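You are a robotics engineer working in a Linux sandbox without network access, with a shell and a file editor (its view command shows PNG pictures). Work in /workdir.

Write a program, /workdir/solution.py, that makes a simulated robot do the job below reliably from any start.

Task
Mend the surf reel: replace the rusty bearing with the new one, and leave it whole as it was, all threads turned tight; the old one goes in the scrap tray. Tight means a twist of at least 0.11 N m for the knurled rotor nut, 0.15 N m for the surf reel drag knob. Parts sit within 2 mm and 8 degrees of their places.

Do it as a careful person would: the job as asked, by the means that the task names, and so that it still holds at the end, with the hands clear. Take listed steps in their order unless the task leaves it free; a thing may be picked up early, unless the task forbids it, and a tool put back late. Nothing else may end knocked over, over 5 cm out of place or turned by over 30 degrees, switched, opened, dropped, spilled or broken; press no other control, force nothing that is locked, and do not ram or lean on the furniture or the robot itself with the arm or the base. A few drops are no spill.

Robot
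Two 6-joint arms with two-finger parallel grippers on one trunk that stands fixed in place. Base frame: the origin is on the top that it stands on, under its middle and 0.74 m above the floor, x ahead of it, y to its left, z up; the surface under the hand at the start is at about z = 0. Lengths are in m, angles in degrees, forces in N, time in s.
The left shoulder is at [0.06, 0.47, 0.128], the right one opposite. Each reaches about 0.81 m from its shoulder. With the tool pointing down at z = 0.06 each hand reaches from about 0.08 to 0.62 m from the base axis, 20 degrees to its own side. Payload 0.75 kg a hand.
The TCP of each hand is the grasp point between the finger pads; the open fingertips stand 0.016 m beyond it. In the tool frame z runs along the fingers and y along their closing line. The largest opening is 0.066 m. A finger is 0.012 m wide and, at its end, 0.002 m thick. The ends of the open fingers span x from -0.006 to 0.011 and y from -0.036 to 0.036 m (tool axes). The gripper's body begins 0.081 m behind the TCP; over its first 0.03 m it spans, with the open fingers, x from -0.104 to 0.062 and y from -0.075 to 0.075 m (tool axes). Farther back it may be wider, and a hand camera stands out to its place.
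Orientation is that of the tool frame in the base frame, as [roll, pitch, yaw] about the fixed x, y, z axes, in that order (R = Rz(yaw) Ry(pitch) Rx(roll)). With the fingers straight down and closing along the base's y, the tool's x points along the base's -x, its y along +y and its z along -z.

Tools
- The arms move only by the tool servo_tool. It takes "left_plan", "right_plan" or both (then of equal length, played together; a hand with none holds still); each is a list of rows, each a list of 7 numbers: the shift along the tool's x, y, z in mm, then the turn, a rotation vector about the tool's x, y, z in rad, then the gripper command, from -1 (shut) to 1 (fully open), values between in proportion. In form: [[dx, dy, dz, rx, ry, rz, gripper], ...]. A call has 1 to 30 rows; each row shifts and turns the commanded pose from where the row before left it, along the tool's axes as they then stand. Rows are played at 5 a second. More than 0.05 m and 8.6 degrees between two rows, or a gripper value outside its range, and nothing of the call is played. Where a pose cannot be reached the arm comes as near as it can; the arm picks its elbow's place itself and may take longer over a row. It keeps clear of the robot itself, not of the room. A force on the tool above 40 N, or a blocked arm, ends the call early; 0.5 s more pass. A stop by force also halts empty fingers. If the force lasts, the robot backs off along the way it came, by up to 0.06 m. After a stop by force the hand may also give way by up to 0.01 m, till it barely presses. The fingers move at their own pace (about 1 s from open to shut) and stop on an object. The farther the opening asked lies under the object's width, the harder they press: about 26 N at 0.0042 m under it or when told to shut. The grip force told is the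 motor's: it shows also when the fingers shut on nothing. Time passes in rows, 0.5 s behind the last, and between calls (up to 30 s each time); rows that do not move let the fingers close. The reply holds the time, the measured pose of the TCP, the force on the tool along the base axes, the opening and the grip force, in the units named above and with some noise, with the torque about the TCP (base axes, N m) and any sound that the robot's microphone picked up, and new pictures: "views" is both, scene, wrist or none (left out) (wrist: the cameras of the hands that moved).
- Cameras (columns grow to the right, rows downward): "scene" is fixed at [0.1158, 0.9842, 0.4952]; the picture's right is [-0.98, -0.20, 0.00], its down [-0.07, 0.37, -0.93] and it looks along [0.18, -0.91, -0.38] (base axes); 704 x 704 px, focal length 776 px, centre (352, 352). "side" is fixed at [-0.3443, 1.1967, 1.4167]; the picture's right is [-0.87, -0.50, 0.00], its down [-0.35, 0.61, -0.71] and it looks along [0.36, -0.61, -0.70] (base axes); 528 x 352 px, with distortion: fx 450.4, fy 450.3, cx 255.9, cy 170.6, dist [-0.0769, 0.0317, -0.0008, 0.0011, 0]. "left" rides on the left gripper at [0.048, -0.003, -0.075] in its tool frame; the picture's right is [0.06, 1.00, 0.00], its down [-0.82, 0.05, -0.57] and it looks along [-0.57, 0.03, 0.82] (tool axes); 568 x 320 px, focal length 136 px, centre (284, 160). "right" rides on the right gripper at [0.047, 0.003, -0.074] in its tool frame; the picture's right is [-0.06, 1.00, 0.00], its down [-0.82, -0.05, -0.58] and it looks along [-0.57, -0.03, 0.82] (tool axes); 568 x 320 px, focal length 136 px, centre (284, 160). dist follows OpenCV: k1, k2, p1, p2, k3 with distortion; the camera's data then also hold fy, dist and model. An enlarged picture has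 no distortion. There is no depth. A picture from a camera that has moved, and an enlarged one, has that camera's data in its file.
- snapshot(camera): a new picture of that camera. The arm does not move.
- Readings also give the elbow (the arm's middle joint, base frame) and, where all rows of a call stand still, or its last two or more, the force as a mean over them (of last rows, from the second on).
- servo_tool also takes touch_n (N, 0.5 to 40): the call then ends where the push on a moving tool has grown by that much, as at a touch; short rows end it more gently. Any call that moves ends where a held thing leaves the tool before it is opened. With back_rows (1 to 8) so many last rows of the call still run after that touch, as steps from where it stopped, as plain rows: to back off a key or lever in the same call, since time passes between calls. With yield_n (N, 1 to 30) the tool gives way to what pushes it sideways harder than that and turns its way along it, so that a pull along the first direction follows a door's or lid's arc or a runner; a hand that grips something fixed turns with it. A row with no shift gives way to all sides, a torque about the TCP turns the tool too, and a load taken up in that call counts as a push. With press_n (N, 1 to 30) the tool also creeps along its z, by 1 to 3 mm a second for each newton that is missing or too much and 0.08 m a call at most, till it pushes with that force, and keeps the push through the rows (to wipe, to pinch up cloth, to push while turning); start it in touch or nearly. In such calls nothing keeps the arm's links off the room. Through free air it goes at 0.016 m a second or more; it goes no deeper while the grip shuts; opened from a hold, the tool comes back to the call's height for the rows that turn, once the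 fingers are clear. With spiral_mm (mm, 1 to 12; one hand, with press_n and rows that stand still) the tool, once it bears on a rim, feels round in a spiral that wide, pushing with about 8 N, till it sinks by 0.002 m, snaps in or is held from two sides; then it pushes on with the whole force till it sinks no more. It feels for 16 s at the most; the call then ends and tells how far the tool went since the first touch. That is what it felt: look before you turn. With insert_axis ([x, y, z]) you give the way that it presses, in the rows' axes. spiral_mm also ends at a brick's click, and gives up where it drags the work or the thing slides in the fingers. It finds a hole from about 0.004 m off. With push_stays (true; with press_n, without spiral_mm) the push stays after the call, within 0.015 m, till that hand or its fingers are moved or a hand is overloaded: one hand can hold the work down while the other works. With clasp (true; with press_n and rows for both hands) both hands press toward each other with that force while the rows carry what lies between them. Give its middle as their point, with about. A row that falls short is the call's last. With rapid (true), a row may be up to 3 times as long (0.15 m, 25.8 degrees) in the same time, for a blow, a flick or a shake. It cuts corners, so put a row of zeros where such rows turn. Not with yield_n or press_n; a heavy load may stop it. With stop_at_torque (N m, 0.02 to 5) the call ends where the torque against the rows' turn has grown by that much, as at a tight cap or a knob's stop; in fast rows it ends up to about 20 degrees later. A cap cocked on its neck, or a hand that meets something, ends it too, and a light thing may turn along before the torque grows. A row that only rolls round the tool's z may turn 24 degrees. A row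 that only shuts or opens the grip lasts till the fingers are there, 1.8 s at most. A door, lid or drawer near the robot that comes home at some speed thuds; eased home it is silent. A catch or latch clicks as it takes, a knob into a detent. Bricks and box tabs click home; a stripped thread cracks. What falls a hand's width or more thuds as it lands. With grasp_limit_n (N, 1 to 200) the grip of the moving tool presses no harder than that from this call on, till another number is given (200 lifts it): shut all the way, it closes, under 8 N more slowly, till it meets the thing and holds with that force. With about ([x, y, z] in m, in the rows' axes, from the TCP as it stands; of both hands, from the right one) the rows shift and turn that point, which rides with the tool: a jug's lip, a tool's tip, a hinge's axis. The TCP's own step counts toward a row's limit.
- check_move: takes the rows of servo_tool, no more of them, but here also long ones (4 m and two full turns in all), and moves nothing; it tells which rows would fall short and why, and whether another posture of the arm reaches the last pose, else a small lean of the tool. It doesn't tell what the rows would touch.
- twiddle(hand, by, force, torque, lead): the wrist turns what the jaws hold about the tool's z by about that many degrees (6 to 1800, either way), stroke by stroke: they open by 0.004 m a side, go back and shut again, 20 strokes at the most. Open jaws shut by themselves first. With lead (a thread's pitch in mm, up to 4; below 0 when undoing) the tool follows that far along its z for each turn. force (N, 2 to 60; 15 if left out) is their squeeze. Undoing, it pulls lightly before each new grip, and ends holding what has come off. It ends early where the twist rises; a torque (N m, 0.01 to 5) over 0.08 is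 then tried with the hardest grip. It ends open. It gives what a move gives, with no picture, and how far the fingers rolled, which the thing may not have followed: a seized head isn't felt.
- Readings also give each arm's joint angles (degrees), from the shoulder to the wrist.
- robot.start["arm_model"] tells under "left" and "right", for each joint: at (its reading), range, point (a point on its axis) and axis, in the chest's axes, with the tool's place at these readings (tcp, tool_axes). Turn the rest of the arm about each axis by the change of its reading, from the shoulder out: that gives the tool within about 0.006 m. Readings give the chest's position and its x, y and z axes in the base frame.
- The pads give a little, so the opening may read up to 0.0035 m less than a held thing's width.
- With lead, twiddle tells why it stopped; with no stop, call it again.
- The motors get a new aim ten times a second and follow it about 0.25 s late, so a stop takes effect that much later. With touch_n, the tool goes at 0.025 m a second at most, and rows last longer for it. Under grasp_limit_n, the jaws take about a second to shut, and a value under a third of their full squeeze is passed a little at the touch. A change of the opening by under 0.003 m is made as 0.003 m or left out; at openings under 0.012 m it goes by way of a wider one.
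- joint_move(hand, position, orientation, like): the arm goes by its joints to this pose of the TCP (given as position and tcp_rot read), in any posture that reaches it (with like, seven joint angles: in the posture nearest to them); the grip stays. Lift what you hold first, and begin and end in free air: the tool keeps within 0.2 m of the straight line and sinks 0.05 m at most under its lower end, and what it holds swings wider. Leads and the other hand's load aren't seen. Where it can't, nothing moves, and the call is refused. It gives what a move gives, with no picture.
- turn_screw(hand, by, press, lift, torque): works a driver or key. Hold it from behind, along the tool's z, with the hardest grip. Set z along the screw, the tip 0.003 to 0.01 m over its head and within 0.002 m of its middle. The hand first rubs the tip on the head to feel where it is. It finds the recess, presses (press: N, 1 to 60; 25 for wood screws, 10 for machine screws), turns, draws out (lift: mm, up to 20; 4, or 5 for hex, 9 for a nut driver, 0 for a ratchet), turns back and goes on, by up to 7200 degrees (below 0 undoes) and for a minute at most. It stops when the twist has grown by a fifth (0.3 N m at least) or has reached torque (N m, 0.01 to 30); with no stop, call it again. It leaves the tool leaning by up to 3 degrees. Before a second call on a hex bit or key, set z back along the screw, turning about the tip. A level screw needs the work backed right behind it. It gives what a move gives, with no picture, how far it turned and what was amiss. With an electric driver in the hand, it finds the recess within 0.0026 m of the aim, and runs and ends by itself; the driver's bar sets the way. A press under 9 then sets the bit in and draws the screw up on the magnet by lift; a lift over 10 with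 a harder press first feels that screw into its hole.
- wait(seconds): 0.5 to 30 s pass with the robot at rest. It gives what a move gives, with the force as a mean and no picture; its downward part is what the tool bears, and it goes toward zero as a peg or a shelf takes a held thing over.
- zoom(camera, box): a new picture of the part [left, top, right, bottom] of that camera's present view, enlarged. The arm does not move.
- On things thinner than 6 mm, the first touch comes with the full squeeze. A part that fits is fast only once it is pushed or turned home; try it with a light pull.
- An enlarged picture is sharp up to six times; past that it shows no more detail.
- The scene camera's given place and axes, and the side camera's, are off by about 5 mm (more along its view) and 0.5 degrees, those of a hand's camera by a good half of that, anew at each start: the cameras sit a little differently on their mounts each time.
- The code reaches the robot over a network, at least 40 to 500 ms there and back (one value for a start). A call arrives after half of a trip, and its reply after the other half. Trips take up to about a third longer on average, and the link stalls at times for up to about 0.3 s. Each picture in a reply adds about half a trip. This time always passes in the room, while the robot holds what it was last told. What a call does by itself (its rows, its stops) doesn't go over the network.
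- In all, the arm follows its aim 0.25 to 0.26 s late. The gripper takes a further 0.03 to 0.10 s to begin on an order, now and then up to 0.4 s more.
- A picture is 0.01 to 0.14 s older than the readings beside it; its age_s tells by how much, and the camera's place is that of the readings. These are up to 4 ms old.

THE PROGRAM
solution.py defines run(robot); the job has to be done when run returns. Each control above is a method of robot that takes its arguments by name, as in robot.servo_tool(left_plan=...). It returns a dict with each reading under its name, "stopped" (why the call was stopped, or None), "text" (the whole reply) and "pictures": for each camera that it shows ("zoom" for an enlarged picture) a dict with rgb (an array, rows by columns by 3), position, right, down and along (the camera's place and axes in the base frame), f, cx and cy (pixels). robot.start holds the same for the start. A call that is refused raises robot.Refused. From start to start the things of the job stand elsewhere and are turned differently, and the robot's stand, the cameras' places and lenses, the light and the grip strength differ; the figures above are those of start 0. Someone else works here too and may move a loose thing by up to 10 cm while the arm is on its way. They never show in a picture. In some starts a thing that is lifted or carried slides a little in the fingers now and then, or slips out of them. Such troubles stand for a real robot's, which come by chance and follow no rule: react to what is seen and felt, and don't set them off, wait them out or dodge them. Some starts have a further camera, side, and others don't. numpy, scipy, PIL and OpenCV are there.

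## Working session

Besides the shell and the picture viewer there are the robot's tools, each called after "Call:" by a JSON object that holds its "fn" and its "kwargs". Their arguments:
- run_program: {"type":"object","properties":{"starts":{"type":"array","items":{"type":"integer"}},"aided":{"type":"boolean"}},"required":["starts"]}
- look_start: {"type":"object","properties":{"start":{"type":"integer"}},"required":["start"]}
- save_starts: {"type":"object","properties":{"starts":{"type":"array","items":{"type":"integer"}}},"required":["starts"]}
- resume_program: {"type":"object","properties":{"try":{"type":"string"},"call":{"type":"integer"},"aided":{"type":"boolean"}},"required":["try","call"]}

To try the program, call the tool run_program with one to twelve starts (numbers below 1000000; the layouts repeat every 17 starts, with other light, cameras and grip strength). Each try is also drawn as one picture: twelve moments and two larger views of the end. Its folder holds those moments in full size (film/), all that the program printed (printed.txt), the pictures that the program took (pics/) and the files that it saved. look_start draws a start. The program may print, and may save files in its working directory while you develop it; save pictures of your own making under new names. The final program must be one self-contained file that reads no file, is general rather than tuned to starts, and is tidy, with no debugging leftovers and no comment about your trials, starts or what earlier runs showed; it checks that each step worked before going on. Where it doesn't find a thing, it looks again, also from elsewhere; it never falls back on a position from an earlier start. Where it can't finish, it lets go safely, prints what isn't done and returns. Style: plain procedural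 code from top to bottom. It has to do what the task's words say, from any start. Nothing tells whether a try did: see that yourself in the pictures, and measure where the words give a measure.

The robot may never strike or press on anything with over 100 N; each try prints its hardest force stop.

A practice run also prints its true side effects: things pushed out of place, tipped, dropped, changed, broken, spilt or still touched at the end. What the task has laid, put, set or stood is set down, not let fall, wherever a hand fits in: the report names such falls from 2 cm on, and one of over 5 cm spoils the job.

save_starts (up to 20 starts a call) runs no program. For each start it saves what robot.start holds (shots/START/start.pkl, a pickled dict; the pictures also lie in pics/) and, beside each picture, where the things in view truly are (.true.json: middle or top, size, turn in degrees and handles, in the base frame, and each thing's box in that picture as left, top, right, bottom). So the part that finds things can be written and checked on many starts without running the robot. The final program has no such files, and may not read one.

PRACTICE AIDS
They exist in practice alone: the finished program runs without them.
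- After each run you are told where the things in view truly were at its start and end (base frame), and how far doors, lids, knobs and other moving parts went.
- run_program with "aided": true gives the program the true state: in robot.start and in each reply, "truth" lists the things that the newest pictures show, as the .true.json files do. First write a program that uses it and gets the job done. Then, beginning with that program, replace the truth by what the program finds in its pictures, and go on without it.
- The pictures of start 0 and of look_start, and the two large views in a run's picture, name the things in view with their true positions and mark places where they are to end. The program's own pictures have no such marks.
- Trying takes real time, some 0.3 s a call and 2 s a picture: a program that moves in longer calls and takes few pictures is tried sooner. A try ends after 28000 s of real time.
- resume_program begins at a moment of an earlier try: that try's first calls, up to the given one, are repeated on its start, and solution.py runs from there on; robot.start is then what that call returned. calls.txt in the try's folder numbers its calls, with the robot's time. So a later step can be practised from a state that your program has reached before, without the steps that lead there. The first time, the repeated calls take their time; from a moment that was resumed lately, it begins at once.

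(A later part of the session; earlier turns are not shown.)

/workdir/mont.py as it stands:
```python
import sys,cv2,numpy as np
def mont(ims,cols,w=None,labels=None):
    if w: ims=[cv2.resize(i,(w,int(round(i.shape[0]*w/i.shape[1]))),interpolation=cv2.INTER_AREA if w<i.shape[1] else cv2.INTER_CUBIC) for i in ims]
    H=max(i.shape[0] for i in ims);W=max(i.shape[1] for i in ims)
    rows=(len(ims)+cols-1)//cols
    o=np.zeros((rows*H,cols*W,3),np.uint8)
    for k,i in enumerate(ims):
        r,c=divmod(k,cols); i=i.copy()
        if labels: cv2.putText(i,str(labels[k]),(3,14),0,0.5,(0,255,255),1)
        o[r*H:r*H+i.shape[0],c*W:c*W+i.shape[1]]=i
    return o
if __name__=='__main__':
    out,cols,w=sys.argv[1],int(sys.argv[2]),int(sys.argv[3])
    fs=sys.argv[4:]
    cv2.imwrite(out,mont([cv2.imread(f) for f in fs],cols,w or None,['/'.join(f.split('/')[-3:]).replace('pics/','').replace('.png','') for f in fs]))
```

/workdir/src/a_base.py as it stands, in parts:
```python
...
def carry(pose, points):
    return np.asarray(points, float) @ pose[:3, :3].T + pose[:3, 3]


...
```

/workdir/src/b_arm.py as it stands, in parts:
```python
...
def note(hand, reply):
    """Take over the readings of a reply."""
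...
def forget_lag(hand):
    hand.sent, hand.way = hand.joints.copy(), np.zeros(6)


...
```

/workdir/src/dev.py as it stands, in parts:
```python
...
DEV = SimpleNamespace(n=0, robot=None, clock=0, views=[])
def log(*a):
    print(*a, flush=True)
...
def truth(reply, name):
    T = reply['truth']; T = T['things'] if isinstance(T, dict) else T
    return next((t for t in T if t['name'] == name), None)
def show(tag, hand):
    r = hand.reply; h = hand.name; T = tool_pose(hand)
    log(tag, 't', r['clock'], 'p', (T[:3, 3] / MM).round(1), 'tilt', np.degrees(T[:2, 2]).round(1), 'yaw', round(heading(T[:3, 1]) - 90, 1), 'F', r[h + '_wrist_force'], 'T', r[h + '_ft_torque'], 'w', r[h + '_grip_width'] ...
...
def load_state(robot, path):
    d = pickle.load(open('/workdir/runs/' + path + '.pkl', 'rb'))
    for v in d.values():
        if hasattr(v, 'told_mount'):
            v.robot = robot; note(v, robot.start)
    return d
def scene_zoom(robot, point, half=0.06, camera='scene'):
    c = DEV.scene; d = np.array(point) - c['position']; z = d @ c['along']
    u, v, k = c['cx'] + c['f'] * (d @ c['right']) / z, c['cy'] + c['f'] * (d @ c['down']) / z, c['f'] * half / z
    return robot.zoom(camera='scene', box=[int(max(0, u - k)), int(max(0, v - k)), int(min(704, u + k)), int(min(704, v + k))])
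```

```bash
cd /workdir; cat mk.sh; cat src/a_base.py src/b_arm.py
```

```text
#!/bin/bash
# usage: mk.sh main.py
cd /workdir; cat src/a_base.py src/dev.py src/[b-y]_*.py $1 > solution.py; python3 -m py_compile solution.py
"""Replace the rusty bearing of the surf reel and put the reel together again."""
import itertools
from types import SimpleNamespace

import cv2
import numpy as np
from scipy.spatial.transform import Rotation

MM = 0.001
UP = np.array([0.0, 0.0, 1.0])


class GiveUp(Exception):
    """A step cannot be finished."""


# ---------------------------------------------------------------- geometry

def frame(position=(0, 0, 0), rotation=np.eye(3)):
    pose = np.eye(4)
    pose[:3, :3], pose[:3, 3] = rotation, position
    return pose


def turned(vector):
    return cv2.Rodrigues(np.array(vector, float))[0]


def turn_of(rotation):
    return Rotation.from_matrix(rotation).as_rotvec()


def carry(pose, points):
    return np.asarray(points, float) @ pose[:3, :3].T + pose[:3, 3]


def inverse(pose):
    return frame(-pose[:3, :3].T @ pose[:3, 3], pose[:3, :3].T)


def shifted(pose, shift):
    return frame(pose[:3, 3] + shift, pose[:3, :3])


def nudged(pose, step):
    """The pose shifted by step[:3] and turned about its own origin by step[3:]."""
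    return frame(pose[:3, 3] + step[:3], turned(step[3:]) @ pose[:3, :3])


def gap(start, goal):
    return np.r_[goal[:3, 3] - start[:3, 3], turn_of(goal[:3, :3] @ start[:3, :3].T)]


def yawed(degrees):
    return turned(np.radians(degrees) * UP)


def downward(yaw):
    """Fingers straight down, the hand's camera looking along the heading yaw."""
    return yawed(yaw) @ np.diag([-1.0, 1.0, -1.0])


def heading(vector):
    return np.degrees(np.arctan2(vector[1], vector[0]))


def wrapped(degrees, period=360):
    return (degrees + period / 2) % period - period / 2


def circle(count):
    angles = np.linspace(0, 2 * np.pi, count, endpoint=False)
    return np.c_[np.cos(angles), np.sin(angles), np.zeros(count)]


# ---------------------------------------------------------------- arms

JOINTS = [0, 1, 3, 4, 5, 6]
PLAY = np.radians([0.10, 0.70, 0.32, 0.15, 0.22, 0.12])   # half the friction band of each joint
FULL_WIDTH = 66 * MM
TIP = 16 * MM                                             # fingertips beyond the TCP


def new_hand(robot, name):
    model, chest = robot.start['arm_model'][name], np.array(robot.start['chest position'])
    axes = np.array(model['axis'])[JOINTS]
    hand = SimpleNamespace(
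        robot=robot, name=name, grip=1.0, offsets=np.zeros(6), way=np.zeros(6), located=False,
        zero=np.radians(model['at'])[JOINTS], limits=np.radians(model['range'])[JOINTS],
        pivots=np.array(model['point'])[JOINTS] + chest, axes=axes / np.linalg.norm(axes, axis=1)[:, None],
        tool=frame(model['tcp'] + chest, Rotation.from_matrix(np.transpose(model['tool_axes'])).as_matrix()))
    note(hand, robot.start)
    hand.sent = hand.joints.copy()
    hand.told_mount = inverse(forward(hand, hand.joints)[0]) @ camera_pose(robot.start['pictures'][name])
    hand.mount = hand.told_mount
    return hand


def forward(hand, joints):
    """Tool pose, Jacobian and joint places at these joint angles."""
    pose, pivots, axes = np.eye(4), np.zeros((6, 3)), np.zeros((6, 3))
    for j in range(6):
        pivots[j], axes[j] = carry(pose, hand.pivots[j]), pose[:3, :3] @ hand.axes[j]
        turn = turned(hand.axes[j] * (joints[j] - hand.zero[j]))
        pose = pose @ frame(hand.pivots[j] - turn @ hand.pivots[j], turn)
    pose = pose @ hand.tool
    return pose, np.r_[np.cross(axes, pose[:3, 3] - pivots).T, axes.T], pivots


def solve(hand, goal, joints):
    """Joint angles near the given ones that put the tool at the goal, or None."""
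    for _ in range(30):
        pose, jacobian, _ = forward(hand, joints)
        miss = gap(pose, goal)
        if np.abs(miss).max() < 1e-5:
            return joints
        step = np.linalg.solve(jacobian.T @ jacobian + 1e-7 * np.eye(6), jacobian.T @ miss)
        joints = joints + step * min(1, 0.4 / np.abs(step).max())
    return None


def note(hand, reply):
    """Take over the readings of a reply."""
    read = frame(reply[hand.name + '_position'],
                 Rotation.from_euler('xyz', reply[hand.name + '_tcp_rot'], degrees=True).as_matrix())
    coarse = np.radians(reply[hand.name + '_joint angles'])[JOINTS]
    fine = solve(hand, read, coarse)
    hand.joints = fine if fine is not None and np.abs(fine - coarse).max() < 0.01 else coarse
    hand.width = reply[hand.name + '_grip_width']
    hand.reply = reply


def tool_pose(hand):
    """Where the tool truly is, as far as the pictures have told."""
    return forward(hand, hand.joints + hand.offsets)[0]


def play(hand, rows, **options):
    """Play rows; True if they all ran to their end."""
    for first in range(0, len(rows), 30):
        plan = [[float(v) for v in row] for row in rows[first:first + 30]]
        note(hand, hand.robot.servo_tool(**{hand.name + '_plan': plan}, **options))
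        if hand.reply['stopped'] or 'short' in hand.reply['text']:
            log('stopped', hand.reply['stopped'], [l for l in hand.reply['text'].split('\n') if 'short' in l])  # DEV
            forget_lag(hand)
            return False
    return True


def forget_lag(hand):
    hand.sent, hand.way = hand.joints.copy(), np.zeros(6)


def still(hand, count=1):
    return [[0] * 6 + [hand.grip]] * count


def follow(hand, path, rest=1, **options):
    """Drive the joints through the path, leading each by its friction band where it turns round."""
    lag, turning_point, rows = hand.sent - hand.joints, hand.joints.copy(), []
    for joints in path:
        moved = np.abs(joints - turning_point) > np.radians(0.04)
        way = np.where(moved, np.sign(joints - turning_point), hand.way)
        lag += (way - hand.way) * PLAY
        turning_point[moved], hand.way = joints[moved], way
        step = inverse(forward(hand, hand.sent)[0]) @ forward(hand, joints + lag)[0]
        hand.sent = joints + lag
        rows.append([*step[:3, 3] / MM, *turn_of(step[:3, :3]), hand.grip])
    return play(hand, rows + still(hand, rest), **options)


def line_to(hand, goal, stride):
    """Joint path that takes the tool straight to the goal, or None where it is out of reach."""
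    start, joints = tool_pose(hand), hand.joints + hand.offsets
    way = gap(start, goal)
    end = solve(hand, goal, posture_for(hand, goal))
    if end is None:
        return None
    roll = wrapped(heading(goal[:3, 1]) - heading(start[:3, 1]))
    joint_roll = np.degrees((end - joints) @ forward(hand, joints)[1][5])
    roll += 360 * round((joint_roll - roll) / 360)
    lean = turn_of(yawed(-roll) @ goal[:3, :3] @ start[:3, :3].T)
    count = int(np.ceil(max(np.linalg.norm(way[:3]) / stride, np.hypot(roll, np.degrees(np.linalg.norm(lean))) / 6.2, 1)))
    path = []
    for part in np.arange(1, count + 1) / count:
        pose = frame(start[:3, 3] + part * way[:3], yawed(part * roll) @ turned(part * lean) @ start[:3, :3])
        joints = solve(hand, pose, joints)
        if joints is None:
            return None
        path.append(joints - hand.offsets)
    return path


def posture_for(hand, goal):
    """Elbow-up joint angles about right for the goal."""
    sign = hand.axes[0, 2]
    swing = heading(carry(goal, [0, 0, -0.2]) - hand.pivots[1])
    roll = wrapped(swing - heading(goal[:3, 1]) + 90)
    return np.radians([sign * swing, 10, 70, 0, 100, -np.sign(hand.axes[5, 2]) * roll])


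def move(hand, goal, stride=0.035, **options):
    path = line_to(hand, goal, stride)
    if path is None:
        raise GiveUp('the %s hand cannot reach %s' % (hand.name, goal[:3, 3].round(3)))
    return follow(hand, path, **options)


def settle(hand, goal, across=0.5 * MM, height=1.5 * MM, tilt=0.8, tries=8):
    """Close in on a nearby goal; the sticky wrist is left alone while the tilt is good enough."""
    for attempt in range(tries + 1):
        pose, jacobian, _ = forward(hand, hand.joints + hand.offsets)
        miss = gap(pose, goal)
        askew = np.degrees(np.linalg.norm(miss[3:5])) > tilt or np.degrees(abs(miss[5])) > 1.5
        level = abs(miss[2]) < height
        if np.linalg.norm(miss[:2]) < across and level and not askew:
            log('settled', attempt, (miss[:3] / MM).round(1), np.degrees(miss[3:]).round(1))  # DEV
            return True
        if attempt == tries:
            break
        step = np.zeros(6)
        if askew:
            step = np.linalg.solve(jacobian, miss)
        else:
            weight = np.array([1, 1, 0.15 if level else 1])
            lever = jacobian[:3, :3] * weight[:, None]
            step[:3] = np.linalg.solve(lever.T @ lever + np.diag([1e-5, 2e-3 if level else 1e-4, 1e-4]),
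                                       lever.T @ (miss[:3] * weight))
        step *= min(1, np.radians(2.5) / np.abs(step).max())
        follow(hand, [hand.joints + step], rest=1)
    log('NOT settled', (miss[:3] / MM).round(1), np.degrees(miss[3:]).round(1))  # DEV
    return False


def set_width(hand, width, **options):
    hand.grip = float(np.clip(2 * width / FULL_WIDTH - 1, -1, 1))
    play(hand, still(hand, 3), **options)
```

```bash
cd /workdir; cat src/c_see.py src/d_stand.py src/dev.py x1.py; ls runs/007_start1 runs/007_start1/pics runs/007_start1/fits; cat runs/007_start1/printed.txt
```

```text
# ---------------------------------------------------------------- pictures

RED, BLUE, GREY = np.array([1.0, 0, 0]), np.array([0, 0, 1.0]), np.ones(3) / 3


def camera_pose(picture):
    axes = np.c_[picture['right'], picture['down'], picture['along']]
    return frame(picture['position'], Rotation.from_matrix(axes).as_matrix())


def view_of(hand, picture):
    """A picture of the hand's camera with the camera's true pose."""
    joints = solve(hand, camera_pose(picture) @ inverse(hand.told_mount), hand.joints)
    joints = hand.joints if joints is None else joints
    tool = forward(hand, joints + hand.offsets)[0]
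    return SimpleNamespace(
        rgb=cv2.GaussianBlur(np.asarray(picture['rgb'], np.float32), (0, 0), 0.8), joints=joints, tool=tool,
        pose=tool @ hand.mount, f=picture['f'], centre=np.array([picture['cx'], picture['cy']]) - 0.5)


def project(view, points, pose=None):
    local = carry(inverse(view.pose if pose is None else pose), points)
    return view.centre + view.f * local[..., :2] / np.maximum(local[..., 2:], 0.005)


def look(hand, points=None, margin=5):
    """A new picture, enlarged round the points if there are any."""
    if points is None:
        return keep(hand, view_of(hand, hand.robot.snapshot(camera=hand.name)['pictures'][hand.name]))
    whole = hand.robot.start['pictures'][hand.name]
    size = np.array(whole['rgb'].shape[1::-1])
    pixels = project(SimpleNamespace(pose=tool_pose(hand) @ hand.mount, f=whole['f'],
                                     centre=np.array([whole['cx'], whole['cy']])), points)
    low, high = np.clip(pixels.min(0) - margin, 0, size), np.clip(pixels.max(0) + margin, 0, size)
    half = size / 2 * np.clip(((high - low) / size).max(), 1 / 6, 1)
    middle = np.clip((low + high) / 2, half, size - half)
    box = [int(round(v)) for v in (*(middle - half), *(middle + half))]
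    return keep(hand, view_of(hand, hand.robot.zoom(camera=hand.name, box=box)['pictures']['zoom']))


def colours(view, pixels):
    """Colours at the pixels, NaN outside the picture."""
    grid = np.clip(pixels, -9999, 9999).astype(np.float32).reshape(-1, pixels.shape[-2], 2)
    found = cv2.remap(view.rgb, grid, None, cv2.INTER_LINEAR, borderValue=(np.nan,) * 3)
    return found.reshape(*pixels.shape[:-1], 3)


def woodiness(rgb):
    return (rgb[..., 0] - rgb[..., 2]) / (rgb[..., 0] + rgb[..., 2] + 12)


def plan_view(view, middle, half, step):
    """The picture redrawn on the level plane through middle: rows along x, columns along y."""
    ticks = np.arange(-round(half / step), round(half / step) + 1) * step
    points = np.stack(np.meshgrid(ticks, ticks, [0.0], indexing='ij'), -1)[:, :, 0] + middle
    return colours(view, project(view, points)), points


def edge(points, along, rising, channel):
    """Rows of an outline: a point, the edge's direction, the side where the channel is brighter, the channel."""
    return np.hstack(np.broadcast_arrays(np.asarray(points, float), along, rising, channel))


def ring_edge(middle, radius, count, sign, channel):
    """A level circle; sign 1 where it is brighter outside."""
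    outward = circle(count)
    return edge(middle + radius * outward, np.cross(UP, outward), sign * outward, channel)


def edge_pixels(view, outline, camera):
    points = outline[:, :3]
    pixels = project(view, points, camera)
    along = project(view, points + 1e-5 * outline[:, 3:6], camera) - pixels
    normals = along[:, ::-1] * [-1, 1] / (np.linalg.norm(along, axis=1)[:, None] + 1e-12)
    rising = project(view, points + 1e-5 * outline[:, 6:9], camera) - pixels
    return pixels, normals * np.sign((rising * normals).sum(1))[:, None]


def nearest_edges(view, outline, pixels, normals, reach):
    """For each outline point, the distance along its normal to the best edge, and whether there is one."""
    steps = np.arange(-reach - 1, reach + 1.01, 0.5)
    profile = colours(view, pixels[:, None] + steps[:, None] * normals[:, None])
    profile = (profile * outline[:, None, 9:]).sum(2)
    slope, steps = np.nan_to_num(profile[:, 2:] - profile[:, :-2], nan=-999), steps[1:-1]
    best = np.clip((slope * np.exp(-0.5 * (steps / reach) ** 2)).argmax(1), 1, len(steps) - 2)
    before, peak, after = (slope[np.arange(len(best)), best + k] for k in (-1, 0, 1))
    found = (peak > 3) & (peak >= before) & (peak >= after) & (before > -999) & (after > -999)
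    return steps[best] + 0.25 * np.clip((before - after) / (before - 2 * peak + after - 1e-9), -2, 2), found


def fit_outline(view, outline, camera_at, spread, reaches, start=None):
    """Fit the parameters of camera_at(parameters), the camera's pose in the outline's frame, to the edges.

    spread is how far each parameter is expected to lie from zero. Gives the parameters, which outline
    points lie on an edge, and the covariance of the parameters.
    """
    spread = np.array(spread, float)
    values = np.zeros(len(spread)) if start is None else start / spread
    for reach in reaches:
        pixels, normals = edge_pixels(view, outline, camera_at(values * spread))
        distance, found = nearest_edges(view, outline, pixels, normals, reach)
        slopes = np.transpose([((project(view, outline[:, :3], camera_at((values + step) * spread)) - pixels)
                                * normals).sum(1) / 1e-3 for step in np.eye(len(spread)) * 1e-3])
        change = np.zeros(len(spread))
        for scale in np.geomspace(reach, max(reach / 8, 0.5), 8):
            weights = found / (1 + ((distance - slopes @ change) / scale) ** 2) ** 2 / max(scale, 1) ** 2
            normal = slopes.T @ (weights[:, None] * slopes) + np.eye(len(spread))
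            change = np.linalg.solve(normal, slopes.T @ (weights * distance) - values)
        values = values + change
    return values * spread, found & (np.abs(distance - slopes @ change) < 1), np.linalg.inv(normal) * np.outer(spread, spread)


def contrast(view, outline, pixels, normals, reach):
    """How well edges stand at the pixels, for any number of leading axes."""
    sides = [(colours(view, pixels + k * reach * normals) * outline[:, 9:]).sum(-1) for k in (1, -1)]
    return np.tanh(np.nan_to_num(sides[0] - sides[1]) / 25).mean(-1)


def finger_outline(width):
    edges = []
    for side in (-1, 1):
        near = np.array([8.34 * MM, side * (width / 2 - 0.13 * MM), TIP])
        for start, way, lengths, rising in (
                (near + [0, side * 2.13 * MM, 0], [0.21, side * 0.417, -1], np.linspace(1, 14, 14), [1, 0, 0]),
                (near, [-1, 0, 0], np.linspace(1.2, 8.6, 10), [0, -side, 0]),
                (near - [9.82 * MM, 0, 0], [-0.357, side * 0.1, -1], np.linspace(1.5, 30, 14), [0, -side, 0])):
            edges.append(edge(start + np.outer(lengths * MM, way), way, rising, GREY))
    return np.vstack(edges)


def calibrate_mount(hand):
    """Find how the camera sits on the gripper from the outline of the open fingers."""
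    outline = finger_outline(hand.width)
    view = look(hand, carry(tool_pose(hand), outline[:, :3]), 16)
    pixels, normals = edge_pixels(view, outline, hand.told_mount)
    shifts = np.array(list(itertools.product(range(-10, 11), range(-10, 11), range(-10, 11, 2)))) * MM
    scores = contrast(view, outline, project(view, outline[:, :3] - shifts[:, None], hand.told_mount), normals, 4)
    step, good, _ = fit_outline(view, outline, lambda s: nudged(hand.told_mount, s), [4 * MM] * 3 + [0.004] * 3,
                                (6, 4, 3, 3), np.r_[shifts[scores.argmax()], 0, 0, 0])
    log('mount', hand.name, (step[:3] / MM).round(1), np.degrees(step[3:]).round(2), good.mean().round(2))  # DEV
    draw(view, outline, nudged(hand.told_mount, step), good, 'mount')  # DEV
    hand.mount = nudged(hand.told_mount, step)
    return good.mean() > 0.7


# ---------------------------------------------------------------- the stand

PLATE = np.array([[-45, -44], [145, -44], [145, 44], [-45, 44]]) * MM    # the shaft stands at the origin
PLATE_TOP = 7.3 * MM
SCREWS = np.array([[x, y, 8] for x in (-36, 136.7) for y in (-36.3, 36.3)]) * MM
OFFSET_SPREAD = np.radians([0.6, 0.8, 0.8, 2.5, 2.5, 2.0])


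def plate_outline(eye):
    edges = [ring_edge(screw, 4.46 * MM, 12, -1, BLUE) for screw in SCREWS]
    for start, end in zip(PLATE, np.roll(PLATE, -1, 0)):
        along = np.r_[end - start, 0] / np.linalg.norm(end - start)
        outward = np.cross(along, UP)
        start = np.r_[start, 0 if (eye[:2] - start) @ outward[:2] > 0 else PLATE_TOP]
        lengths = np.arange(3 * MM, np.linalg.norm(end - start[:2]) - 2 * MM, 4.5 * MM)
        edges.append(edge(start + np.outer(lengths, along), along, outward, RED))
    return np.vstack(edges)


def reel_top_outline():
    return np.vstack([ring_edge(163.1 * MM * UP, 29 * MM, 40, -1, BLUE), ring_edge(164.7 * MM * UP, 23.65 * MM, 40, 1, BLUE),
                      ring_edge(167.4 * MM * UP, 16.35 * MM, 30, -1, BLUE)])


def match_plate(view, middle, yaws):
    """Pose of the plate in the plan view of a camera whose tilt is not yet known."""
    rgb, points = plan_view(view, np.r_[middle[:2], PLATE_TOP], 0.22, 2 * MM)
    wood = np.nan_to_num(np.clip((woodiness(rgb) - 0.16) / 0.06, -1, 1)).astype(np.float32)
    ticks = np.arange(-82, 83) * 2 * MM
    grid = np.stack(np.meshgrid(ticks, ticks, indexing='ij'), -1)
    best = (-np.inf, None)
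    for yaw in yaws:
        outside = (np.abs(grid @ yawed(yaw)[:2, :2] - PLATE.mean(0)) - np.ptp(PLATE, axis=0) / 2).max(-1)
        pattern = (np.clip(outside / (2 * MM), -1, 1) * (np.abs(outside) < 12 * MM)).astype(np.float32)
        scores = cv2.matchTemplate(wood, pattern, cv2.TM_CCORR) / np.abs(pattern).sum()
        row, column = np.unravel_index(scores.argmax(), scores.shape)
        if scores.max() > best[0]:
            best = scores.max(), frame(points[row + 82, column + 82] * [1, 1, 0], yawed(yaw))
    log('plate match', round(float(best[0]), 2), best[1][:2, 3], heading(best[1][:3, 0]))  # DEV
    return best[1]


def fit_stand(view, camera, tops, reaches):
    """The camera's pose in the stand's frame and its covariance, or None if the stand isn't seen well."""
    plate = plate_outline(camera[:3, 3])
    outline = np.vstack([plate] + tops)
    step, good, covariance = fit_outline(view, outline, lambda s: nudged(camera, s),
                                         [reaches[0] * MM] * 3 + [reaches[0] * 0.004] * 3, reaches)
    draw(view, outline, nudged(camera, step), good, 'stand')  # DEV
    log('stand fit', view.n, good[:48].sum(), good[48:len(plate)].sum(), good[len(plate):].sum(), (step[:3] / MM).round(1), np.degrees(step[3:]).round(2))  # DEV
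    return (nudged(camera, step), covariance) if good[:len(plate)].sum() >= 45 else None


def stand_box(stand, top):
    return carry(stand, np.r_[np.c_[PLATE, np.zeros(4)], top * UP + 0.03 * circle(8)])


def first_sight(hand, rough, yaws, tops):
    """A view of the stand and the camera's pose in the stand's frame, from a rough place alone."""
    view = look(hand, stand_box(rough, 0.165), 22)
    camera = inverse(match_plate(view, rough[:3, 3], yaws)) @ view.pose
    fitted = fit_stand(view, camera, [], (10, 8, 6, 4, 3, 3))
    if fitted and tops:
        fitted = fit_stand(view, fitted[0], tops, (6, 4, 3, 3))
    return view, fitted and fitted[0]


def place_stand(hand, view, camera):
    """The stand's pose in the base frame that needs the least joint offsets to explain the view."""
    seen = forward(hand, view.joints)[0] @ hand.mount @ inverse(camera)
    values = np.r_[np.zeros(6), seen[:2, 3], np.radians(heading(seen[:3, 0]))]
    for _ in range(4):
        stand = frame([*values[6:8], 0], turned(values[8] * UP))
        wanted = stand @ camera @ inverse(hand.mount)
        pose, jacobian, _ = forward(hand, view.joints + values[:6])
        slide = np.c_[np.eye(6)[:, :2], np.r_[np.cross(UP, wanted[:3, 3] - stand[:3, 3]), UP]]
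        weight = 1 / np.array([2 * MM] * 3 + [0.002] * 3)
        rows = np.r_[np.c_[jacobian, -slide] * weight[:, None], np.eye(9)[:6] / OFFSET_SPREAD[:, None]]
        values += np.linalg.lstsq(rows, np.r_[gap(pose, wanted) * weight, -values[:6] / OFFSET_SPREAD], rcond=None)[0]
    return frame([*values[6:8], 0], turned(values[8] * UP))


def adopt(hand, view, camera):
    """Correct the hand's joint offsets so that the view's camera has this pose in the base frame."""
    joints = solve(hand, camera @ inverse(hand.mount), view.joints + hand.offsets)
    if joints is None:
        return False
    hand.offsets, hand.located = joints - view.joints, True
    view.pose, view.tool = camera, camera @ inverse(hand.mount)
    return True


def locate(hand, stand, tops, top=0.165):
    """Correct the hand's pose by a new look at the stand."""
    view = look(hand, stand_box(stand, top))
    fitted = fit_stand(view, inverse(stand) @ view.pose, tops, (8, 5, 3, 3))
    return view if fitted and adopt(hand, view, stand @ fitted[0]) else None


# DEV helpers
import pickle, os
np.set_printoptions(precision=4, suppress=True, linewidth=170)
DEV = SimpleNamespace(n=0, robot=None, clock=0, views=[])
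def log(*a):
    print(*a, flush=True)
def keep(hand, view):
    DEV.n += 1; view.n = DEV.n
    if DEV.robot is not None:
        os.makedirs('views', exist_ok=True)
        d = dict(view.__dict__); d['rgb'] = np.round(view.rgb).astype(np.uint8); d.update(hand=hand.name, width=hand.width, mount=hand.mount, offsets=hand.offsets)
        pickle.dump(d, open('views/%03d.pkl' % DEV.n, 'wb'))
    return view
def draw(view, outline, camera, good, tag):
    im = np.ascontiguousarray(view.rgb[:, :, ::-1]).astype(np.uint8)
    for u, g in zip(project(view, outline[:, :3], camera), good):
        if np.abs(u).max() < 5000: cv2.circle(im, tuple(int(k) for k in u * 16), 12, (0, 255, 0) if g else (0, 0, 255), -1, cv2.LINE_AA, 4)
    os.makedirs('fits', exist_ok=True); cv2.imwrite('fits/%03d_%s.jpg' % (getattr(view, 'n', 0), tag), im)
def truth(reply, name):
    T = reply['truth']; T = T['things'] if isinstance(T, dict) else T
    return next((t for t in T if t['name'] == name), None)
def show(tag, hand):
    r = hand.reply; h = hand.name; T = tool_pose(hand)
    log(tag, 't', r['clock'], 'p', (T[:3, 3] / MM).round(1), 'tilt', np.degrees(T[:2, 2]).round(1), 'yaw', round(heading(T[:3, 1]) - 90, 1), 'F', r[h + '_wrist_force'], 'T', r[h + '_ft_torque'], 'w', r[h + '_grip_width'], r[h + '_finger_force'], r['stopped'] or '', extra(r))
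def extra(r):
    return [l for l in r['text'].split('\n') if not l.startswith(('left_', 'right_', 'clock', 'chest', 'left joints', 'right joints'))]
def save_state(name, **k):
    def strip(v):
        return SimpleNamespace(**{a: b for a, b in v.__dict__.items() if a not in ('robot', 'reply')}) if hasattr(v, 'robot') else v
    pickle.dump({a: strip(b) for a, b in k.items()}, open(name + '.pkl', 'wb'))
def load_state(robot, path):
    d = pickle.load(open('/workdir/runs/' + path + '.pkl', 'rb'))
    for v in d.values():
        if hasattr(v, 'told_mount'):
            v.robot = robot; note(v, robot.start)
    return d
def scene_zoom(robot, point, half=0.06, camera='scene'):
    c = DEV.scene; d = np.array(point) - c['position']; z = d @ c['along']
    u, v, k = c['cx'] + c['f'] * (d @ c['right']) / z, c['cy'] + c['f'] * (d @ c['down']) / z, c['f'] * half / z
    return robot.zoom(camera='scene', box=[int(max(0, u - k)), int(max(0, v - k)), int(min(704, u + k)), int(min(704, v + k))])


def park(h):
    move(h, frame([0.3, np.sign(h.pivots[0,1])*0.47, 0.33], downward(0)))
def begin(robot):
    DEV.robot=robot; DEV.scene=robot.start['pictures']['scene']
    R, L = new_hand(robot,'right'), new_hand(robot,'left')
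    c=np.array(truth(robot.start,'surf reel spool')['centre'])*[1,1,0]
    h,o=(R,L) if c[1]<0 else (L,R)
    park(o); note(h,o.reply); calibrate_mount(h)
    g=frame(c+[0,0,.25],downward(0)); move(h,g); settle(h,g,2*MM,4*MM)
    view,cam=first_sight(h,frame(c),range(-12,13,3),[reel_top_outline()])
    stand=place_stand(h,view,cam); adopt(h,view,stand@cam); log('stand',stand[:3,3],heading(stand[:3,0]),np.degrees(h.offsets).round(2))
    return h,o,stand
def run(robot):
    h,o,stand=begin(robot)
    at=lambda p,yaw: stand@frame(np.array(p)*MM,downward(yaw))
    for p,yaw in [((0,0,215),0),((0,0,200),0),((0,0,215),90),((0,0,200),90)]:
        g=at(p,yaw); move(h,g); log((gap(tool_pose(h),g)[:3]/MM).round(1)); settle(h,g); locate(h,stand,[reel_top_outline()]); settle(h,g)
    set_width(h,0.046)
    g=at((0,0,187),90); move(h,g,0.005); settle(h,g,height=1*MM); show('at wing',h)
    save_state('s1',h=h,stand=stand)
    set_width(h,0,grasp_limit_n=10); show('shut',h)
    scene_zoom(robot,carry(stand,[0,0,.17]),.04); look(h,carry(stand,.165*UP+.03*circle(8)))
    set_width(h,0.046)
    g=at((0,0,182),90); move(h,g,0.005); settle(h,g,height=.7*MM); show('at rim',h)
    set_width(h,0,grasp_limit_n=10); show('shut',h)
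    scene_zoom(robot,carry(stand,[0,0,.17]),.04); look(h,carry(stand,.165*UP+.03*circle(8)))
runs/007_start1:
calls.txt
film
film.png
fits
pics
printed.txt
s1.pkl
solution.py
views

runs/007_start1/fits:
001_mount.jpg
002_stand.jpg
003_stand.jpg
004_stand.jpg
005_stand.jpg
006_stand.jpg

runs/007_start1/pics:
000_left.json
000_left.png
000_right.json
000_right.png
000_scene.json
000_scene.png
000_side.json
000_side.png
002_zoom.json
002_zoom.png
006_zoom.json
006_zoom.png
016_zoom.json
016_zoom.png
025_zoom.json
025_zoom.png
030_zoom.json
030_zoom.png
037_zoom.json
037_zoom.png
044_zoom.json
044_zoom.png
045_zoom.json
045_zoom.png
051_zoom.json
051_zoom.png
052_zoom.json
052_zoom.png
mount right [-2.3 -2.1  0.5] [ 0.05 -0.02  0.1 ] 0.84
settled 1 [-0.5 -1.4 -1.2] [-0.3 -0.  -0.1]
plate match 0.67 [ 0.29  -0.184] 0.0
stand fit 2 43 55 0 [-2.3 -0.2 -0.2] [ 0.54 -0.5  -1.55]
stand fit 2 46 54 96 [ 0.8 -0.2  0.6] [ 0.03  0.14 -0.01]
stand [ 0.2922 -0.1814  0.    ] 1.5652812121924427 [-0.   -0.05 -0.05  0.08 -0.55 -0.  ]
[ 0.3  1.1 -2.6]
settled 7 [-0.1 -0.4 -0.6] [ 0.   0.3 -0.1]
stand fit 3 47 60 97 [-0.4 -0.4  0. ] [-0.02 -0.06  0.13]
settled 0 [ 0.2 -0.1 -0.7] [ 0.1  0.3 -0.3]
[ 1.3  0.2 -0.6]
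settled 5 [ 0.1  0.4 -1.2] [-0.5 -0.1  0.3]
stand fit 4 45 55 91 [ 0.   0.1 -0.4] [-0.02  0.04  0.01]
settled 0 [ 0.2  0.3 -0.8] [-0.5 -0.1  0.3]
[ 0.1  1.4 -0. ]
settled 2 [0.3 0.1 0.8] [ 0.5  0.  -0.3]
stand fit 5 37 39 95 [-0.  -1.3 -0.3] [ 0.14 -0.07  0.06]
settled 3 [-0.3 -0.1  1.2] [ 0.5  0.1 -0.5]
[-1.4 -1.4 -1.3]
settled 1 [-0.2  0.   0.3] [-0.6  0.1  0.3]
stand fit 6 31 35 95 [-0.1  0.1  0.1] [-0.04  0.01  0.01]
settled 0 [-0.1  0.   0.2] [-0.5  0.1  0.3]
settled 1 [-0.3 -0.1  0.7] [ 0.3 -0.3 -0.1]
at wing t 42.4 p [ 292.5 -181.3  186.3] tilt [-0.3 -0.3] yaw -268.3 F [0.9, 2.5, 0.3] T [0.04, 0.0, 0.0] w 0.046 0.1  []
shut t 46.3 p [ 291.4 -181.3  187.2] tilt [ 0.2 -0.2] yaw -268.2 F [2.9, 3.4, 0.2] T [-0.01, 0.04, -0.01] w 0.0068 7.9  []
settled 1 [ 0.1 -0.4 -0. ] [-0.  -0.5  0.1]
at rim t 52.1 p [ 292.1 -181.   182. ] tilt [-0.5  0. ] yaw -268.5 F [2.0, 2.9, 1.5] T [-0.02, 0.03, -0.01] w 0.0458 0.1  []
shut t 53.9 p [ 291.6 -181.1  182. ] tilt [-0.5  0. ] yaw -268.4 F [2.0, 4.3, -0.7] T [-0.06, 0.12, -0.03] w 0.0387 9.0  []
```

```bash
cd /workdir; python3 mont.py v/a.png 2 600 runs/007_start1/pics/044_zoom.png runs/007_start1/pics/045_zoom.png runs/007_start1/pics/051_zoom.png runs/007_start1/pics/052_zoom.png runs/007_start1/fits/004_stand.jpg runs/007_start1/fits/006_stand.jpg; cat runs/007_start1/calls.txt | tail -20; cat shots/1/pics/000_scene.true.json | python3 -c "
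import json,sys
d=json.load(sys.stdin)
for t in d['things']: print(t)"
```

```text
24 30.6 s servo_tool
25 30.9 s zoom
26 32.3 s servo_tool
27 33.5 s servo_tool
28 34.7 s servo_tool
29 35.9 s servo_tool
30 37.2 s servo_tool
31 37.5 s zoom
32 39.5 s servo_tool
33 41.2 s servo_tool
34 42.4 s servo_tool
35 46.3 s servo_tool
36 46.6 s zoom
37 47.0 s zoom
38 49.4 s servo_tool
39 50.8 s servo_tool
40 52.1 s servo_tool
41 53.9 s servo_tool
42 54.2 s zoom
43 54.7 s zoom
{'name': 'new bearing', 'centre': [0.482, -0.169, 0.005], 'size': [0.024, 0.024, 0.009], 'yaw': 61.0, 'tilt': 0, 'foot_top_z': [0.0, 0.009], 'box': [580, 536, 605, 557]}
{'name': 'reel rotor', 'centre': [0.275, -0.18, 0.114], 'size': [0.094, 0.079, 0.064], 'yaw': -90.0, 'tilt': 0, 'foot_top_z': [0.082, 0.146], 'box': [418, 495, 535, 588]}
{'name': 'surf reel spool', 'centre': [0.29, -0.18, 0.141], 'size': [0.059, 0.059, 0.048], 'yaw': -90.0, 'tilt': 0, 'foot_top_z': [0.117, 0.165], 'box': [447, 467, 525, 558]}
{'name': 'surf reel drag knob', 'centre': [0.29, -0.18, 0.169], 'size': [0.039, 0.039, 0.018], 'yaw': -90.0, 'tilt': 0, 'foot_top_z': [0.16, 0.178], 'box': [462, 466, 513, 501]}
{'name': 'scrap', 'top': [0.29, 0.01, 0.004], 'size': [0.104, 0.079], 'yaw': -90.0}
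{'name': 'yellow ferrule cap', 'centre': [0.345, 0.56, 0.009], 'size': [0.019, 0.019, 0.018], 'yaw': 90.0, 'tilt': 0, 'foot_top_z': [0.0, 0.018], 'box': [88, 347, 103, 364]}
{'name': 'winding check', 'centre': [0.245, 0.56, 0.005], 'size': [0.022, 0.022, 0.009], 'yaw': -90.0, 'tilt': 0, 'foot_top_z': [0.0, 0.009], 'box': [20, 374, 38, 386]}
{'name': 'tapered fore grip', 'centre': [0.375, 0.63, 0.017], 'size': [0.029, 0.029, 0.034], 'yaw': -90.0, 'tilt': 0, 'foot_top_z': [0.0, 0.034], 'box': [80, 317, 100, 344]}
{'name': 'red lock nut', 'centre': [0.245, 0.63, 0.007], 'size': [0.028, 0.028, 0.013], 'yaw': 90.0, 'tilt': 0, 'foot_top_z': [0.0, 0.013], 'box': [0, 354, 17, 370]}
{'name': 'reel seat', 'centre': [0.375, 0.7, 0.037], 'size': [0.027, 0.027, 0.074], 'yaw': -90.0, 'tilt': 0, 'foot_top_z': [0.0, 0.074], 'box': [55, 280, 76, 330]}
{'name': 'scrap tray', 'centre': [0.29, 0.01, 0.012], 'size': [0.11, 0.085, 0.024], 'yaw': -90.0, 'tilt': 0, 'foot_top_z': [0.0, 0.024], 'box': [261, 494, 394, 592]}
```

View /workdir/v/a.png

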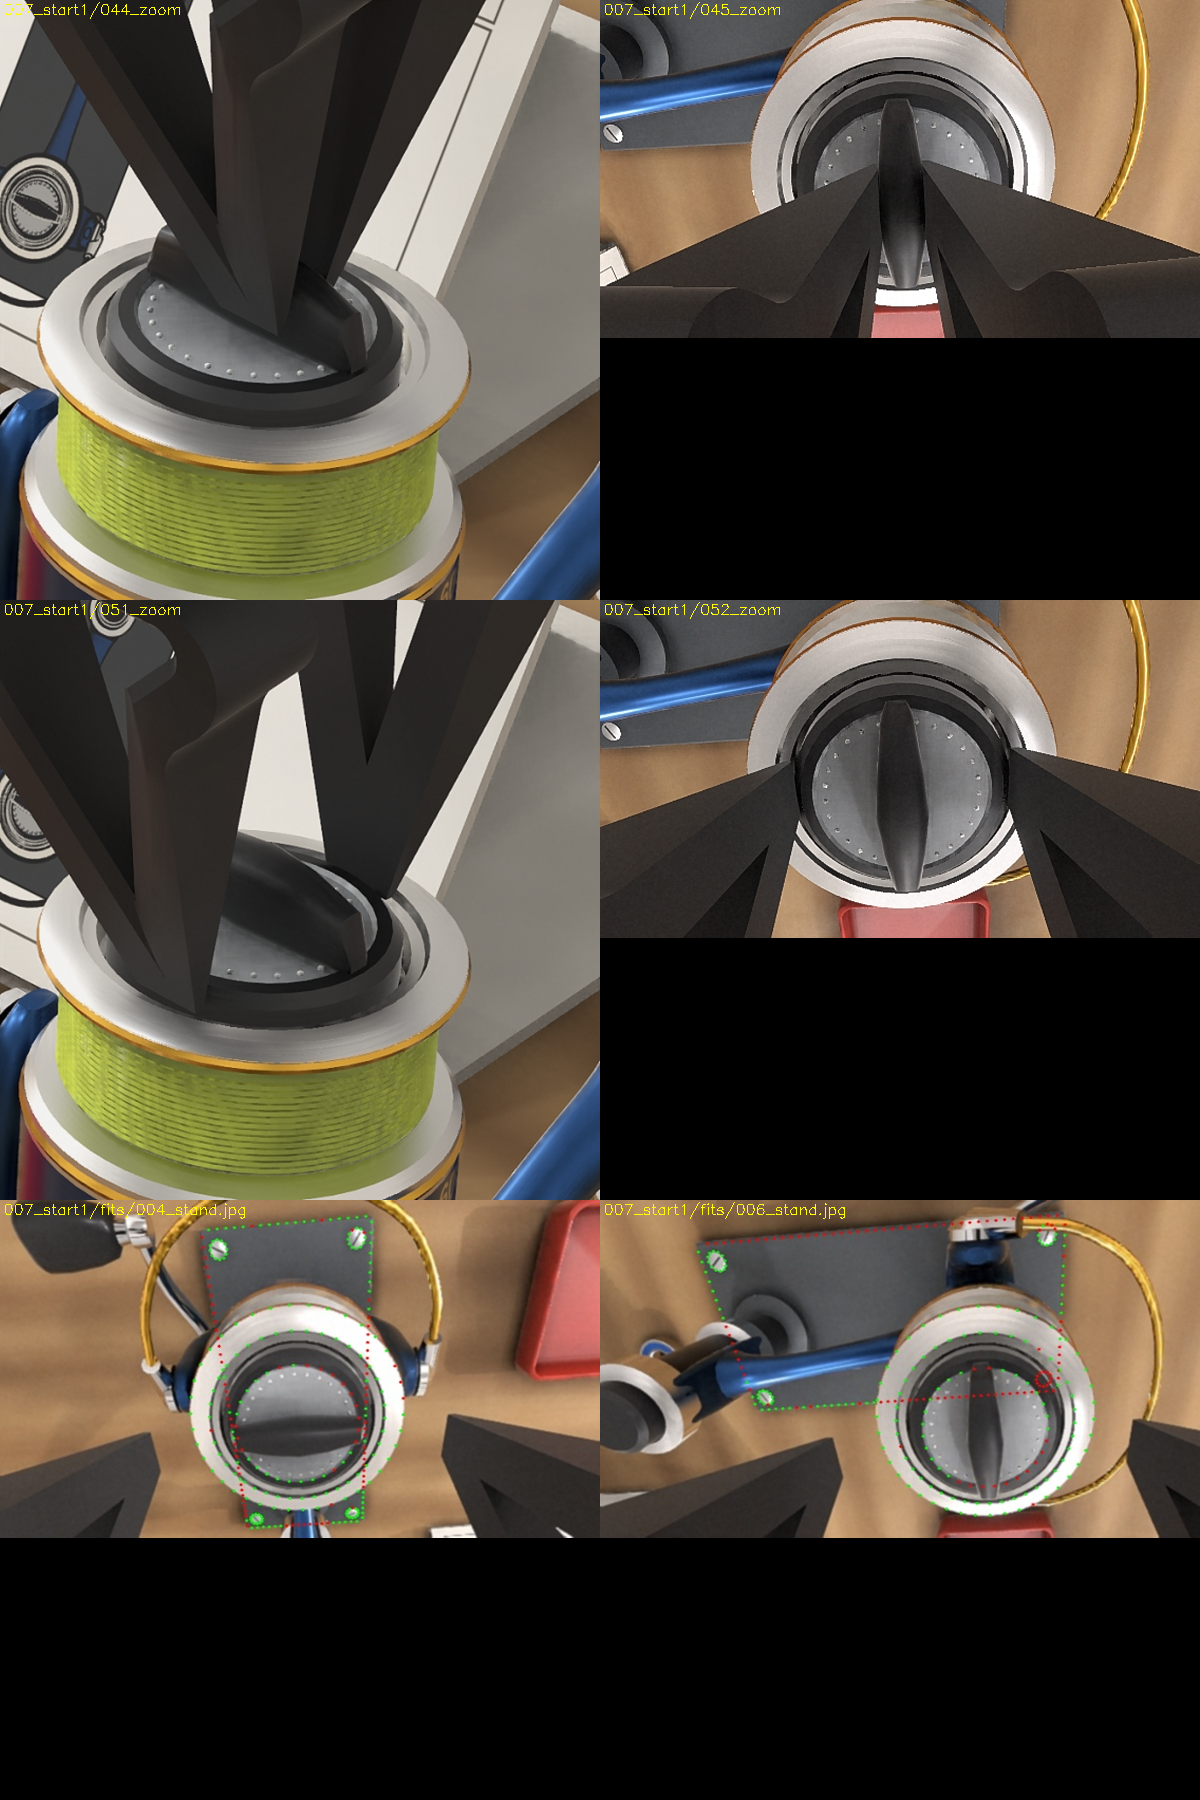

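```bash
cd /workdir; cat > x2.py <<'EOF'
def run(robot):
    DEV.robot=robot; DEV.scene=pickle.load(open('/workdir/shots/1/start.pkl','rb'))['pictures']['scene']
    d=load_state(robot,'007_start1/s1'); h,stand=d['h'],d['stand']; forget_lag(h); h.grip=-1
    show('start',h)
    for k in range(8):
        r=robot.twiddle(hand=h.name,by=-180,force=20,lead=-1.0); note(h,r); show('tw',h); log(r['text'] if k==0 else '')
        z=scene_zoom(robot,carry(stand,[0,0,.17]),.04); log(truth(z,'surf reel drag knob'))
        if r[h.name+'_finger_force']>3: break
EOF
./mk.sh x2.py
```

```text
(no output)
```

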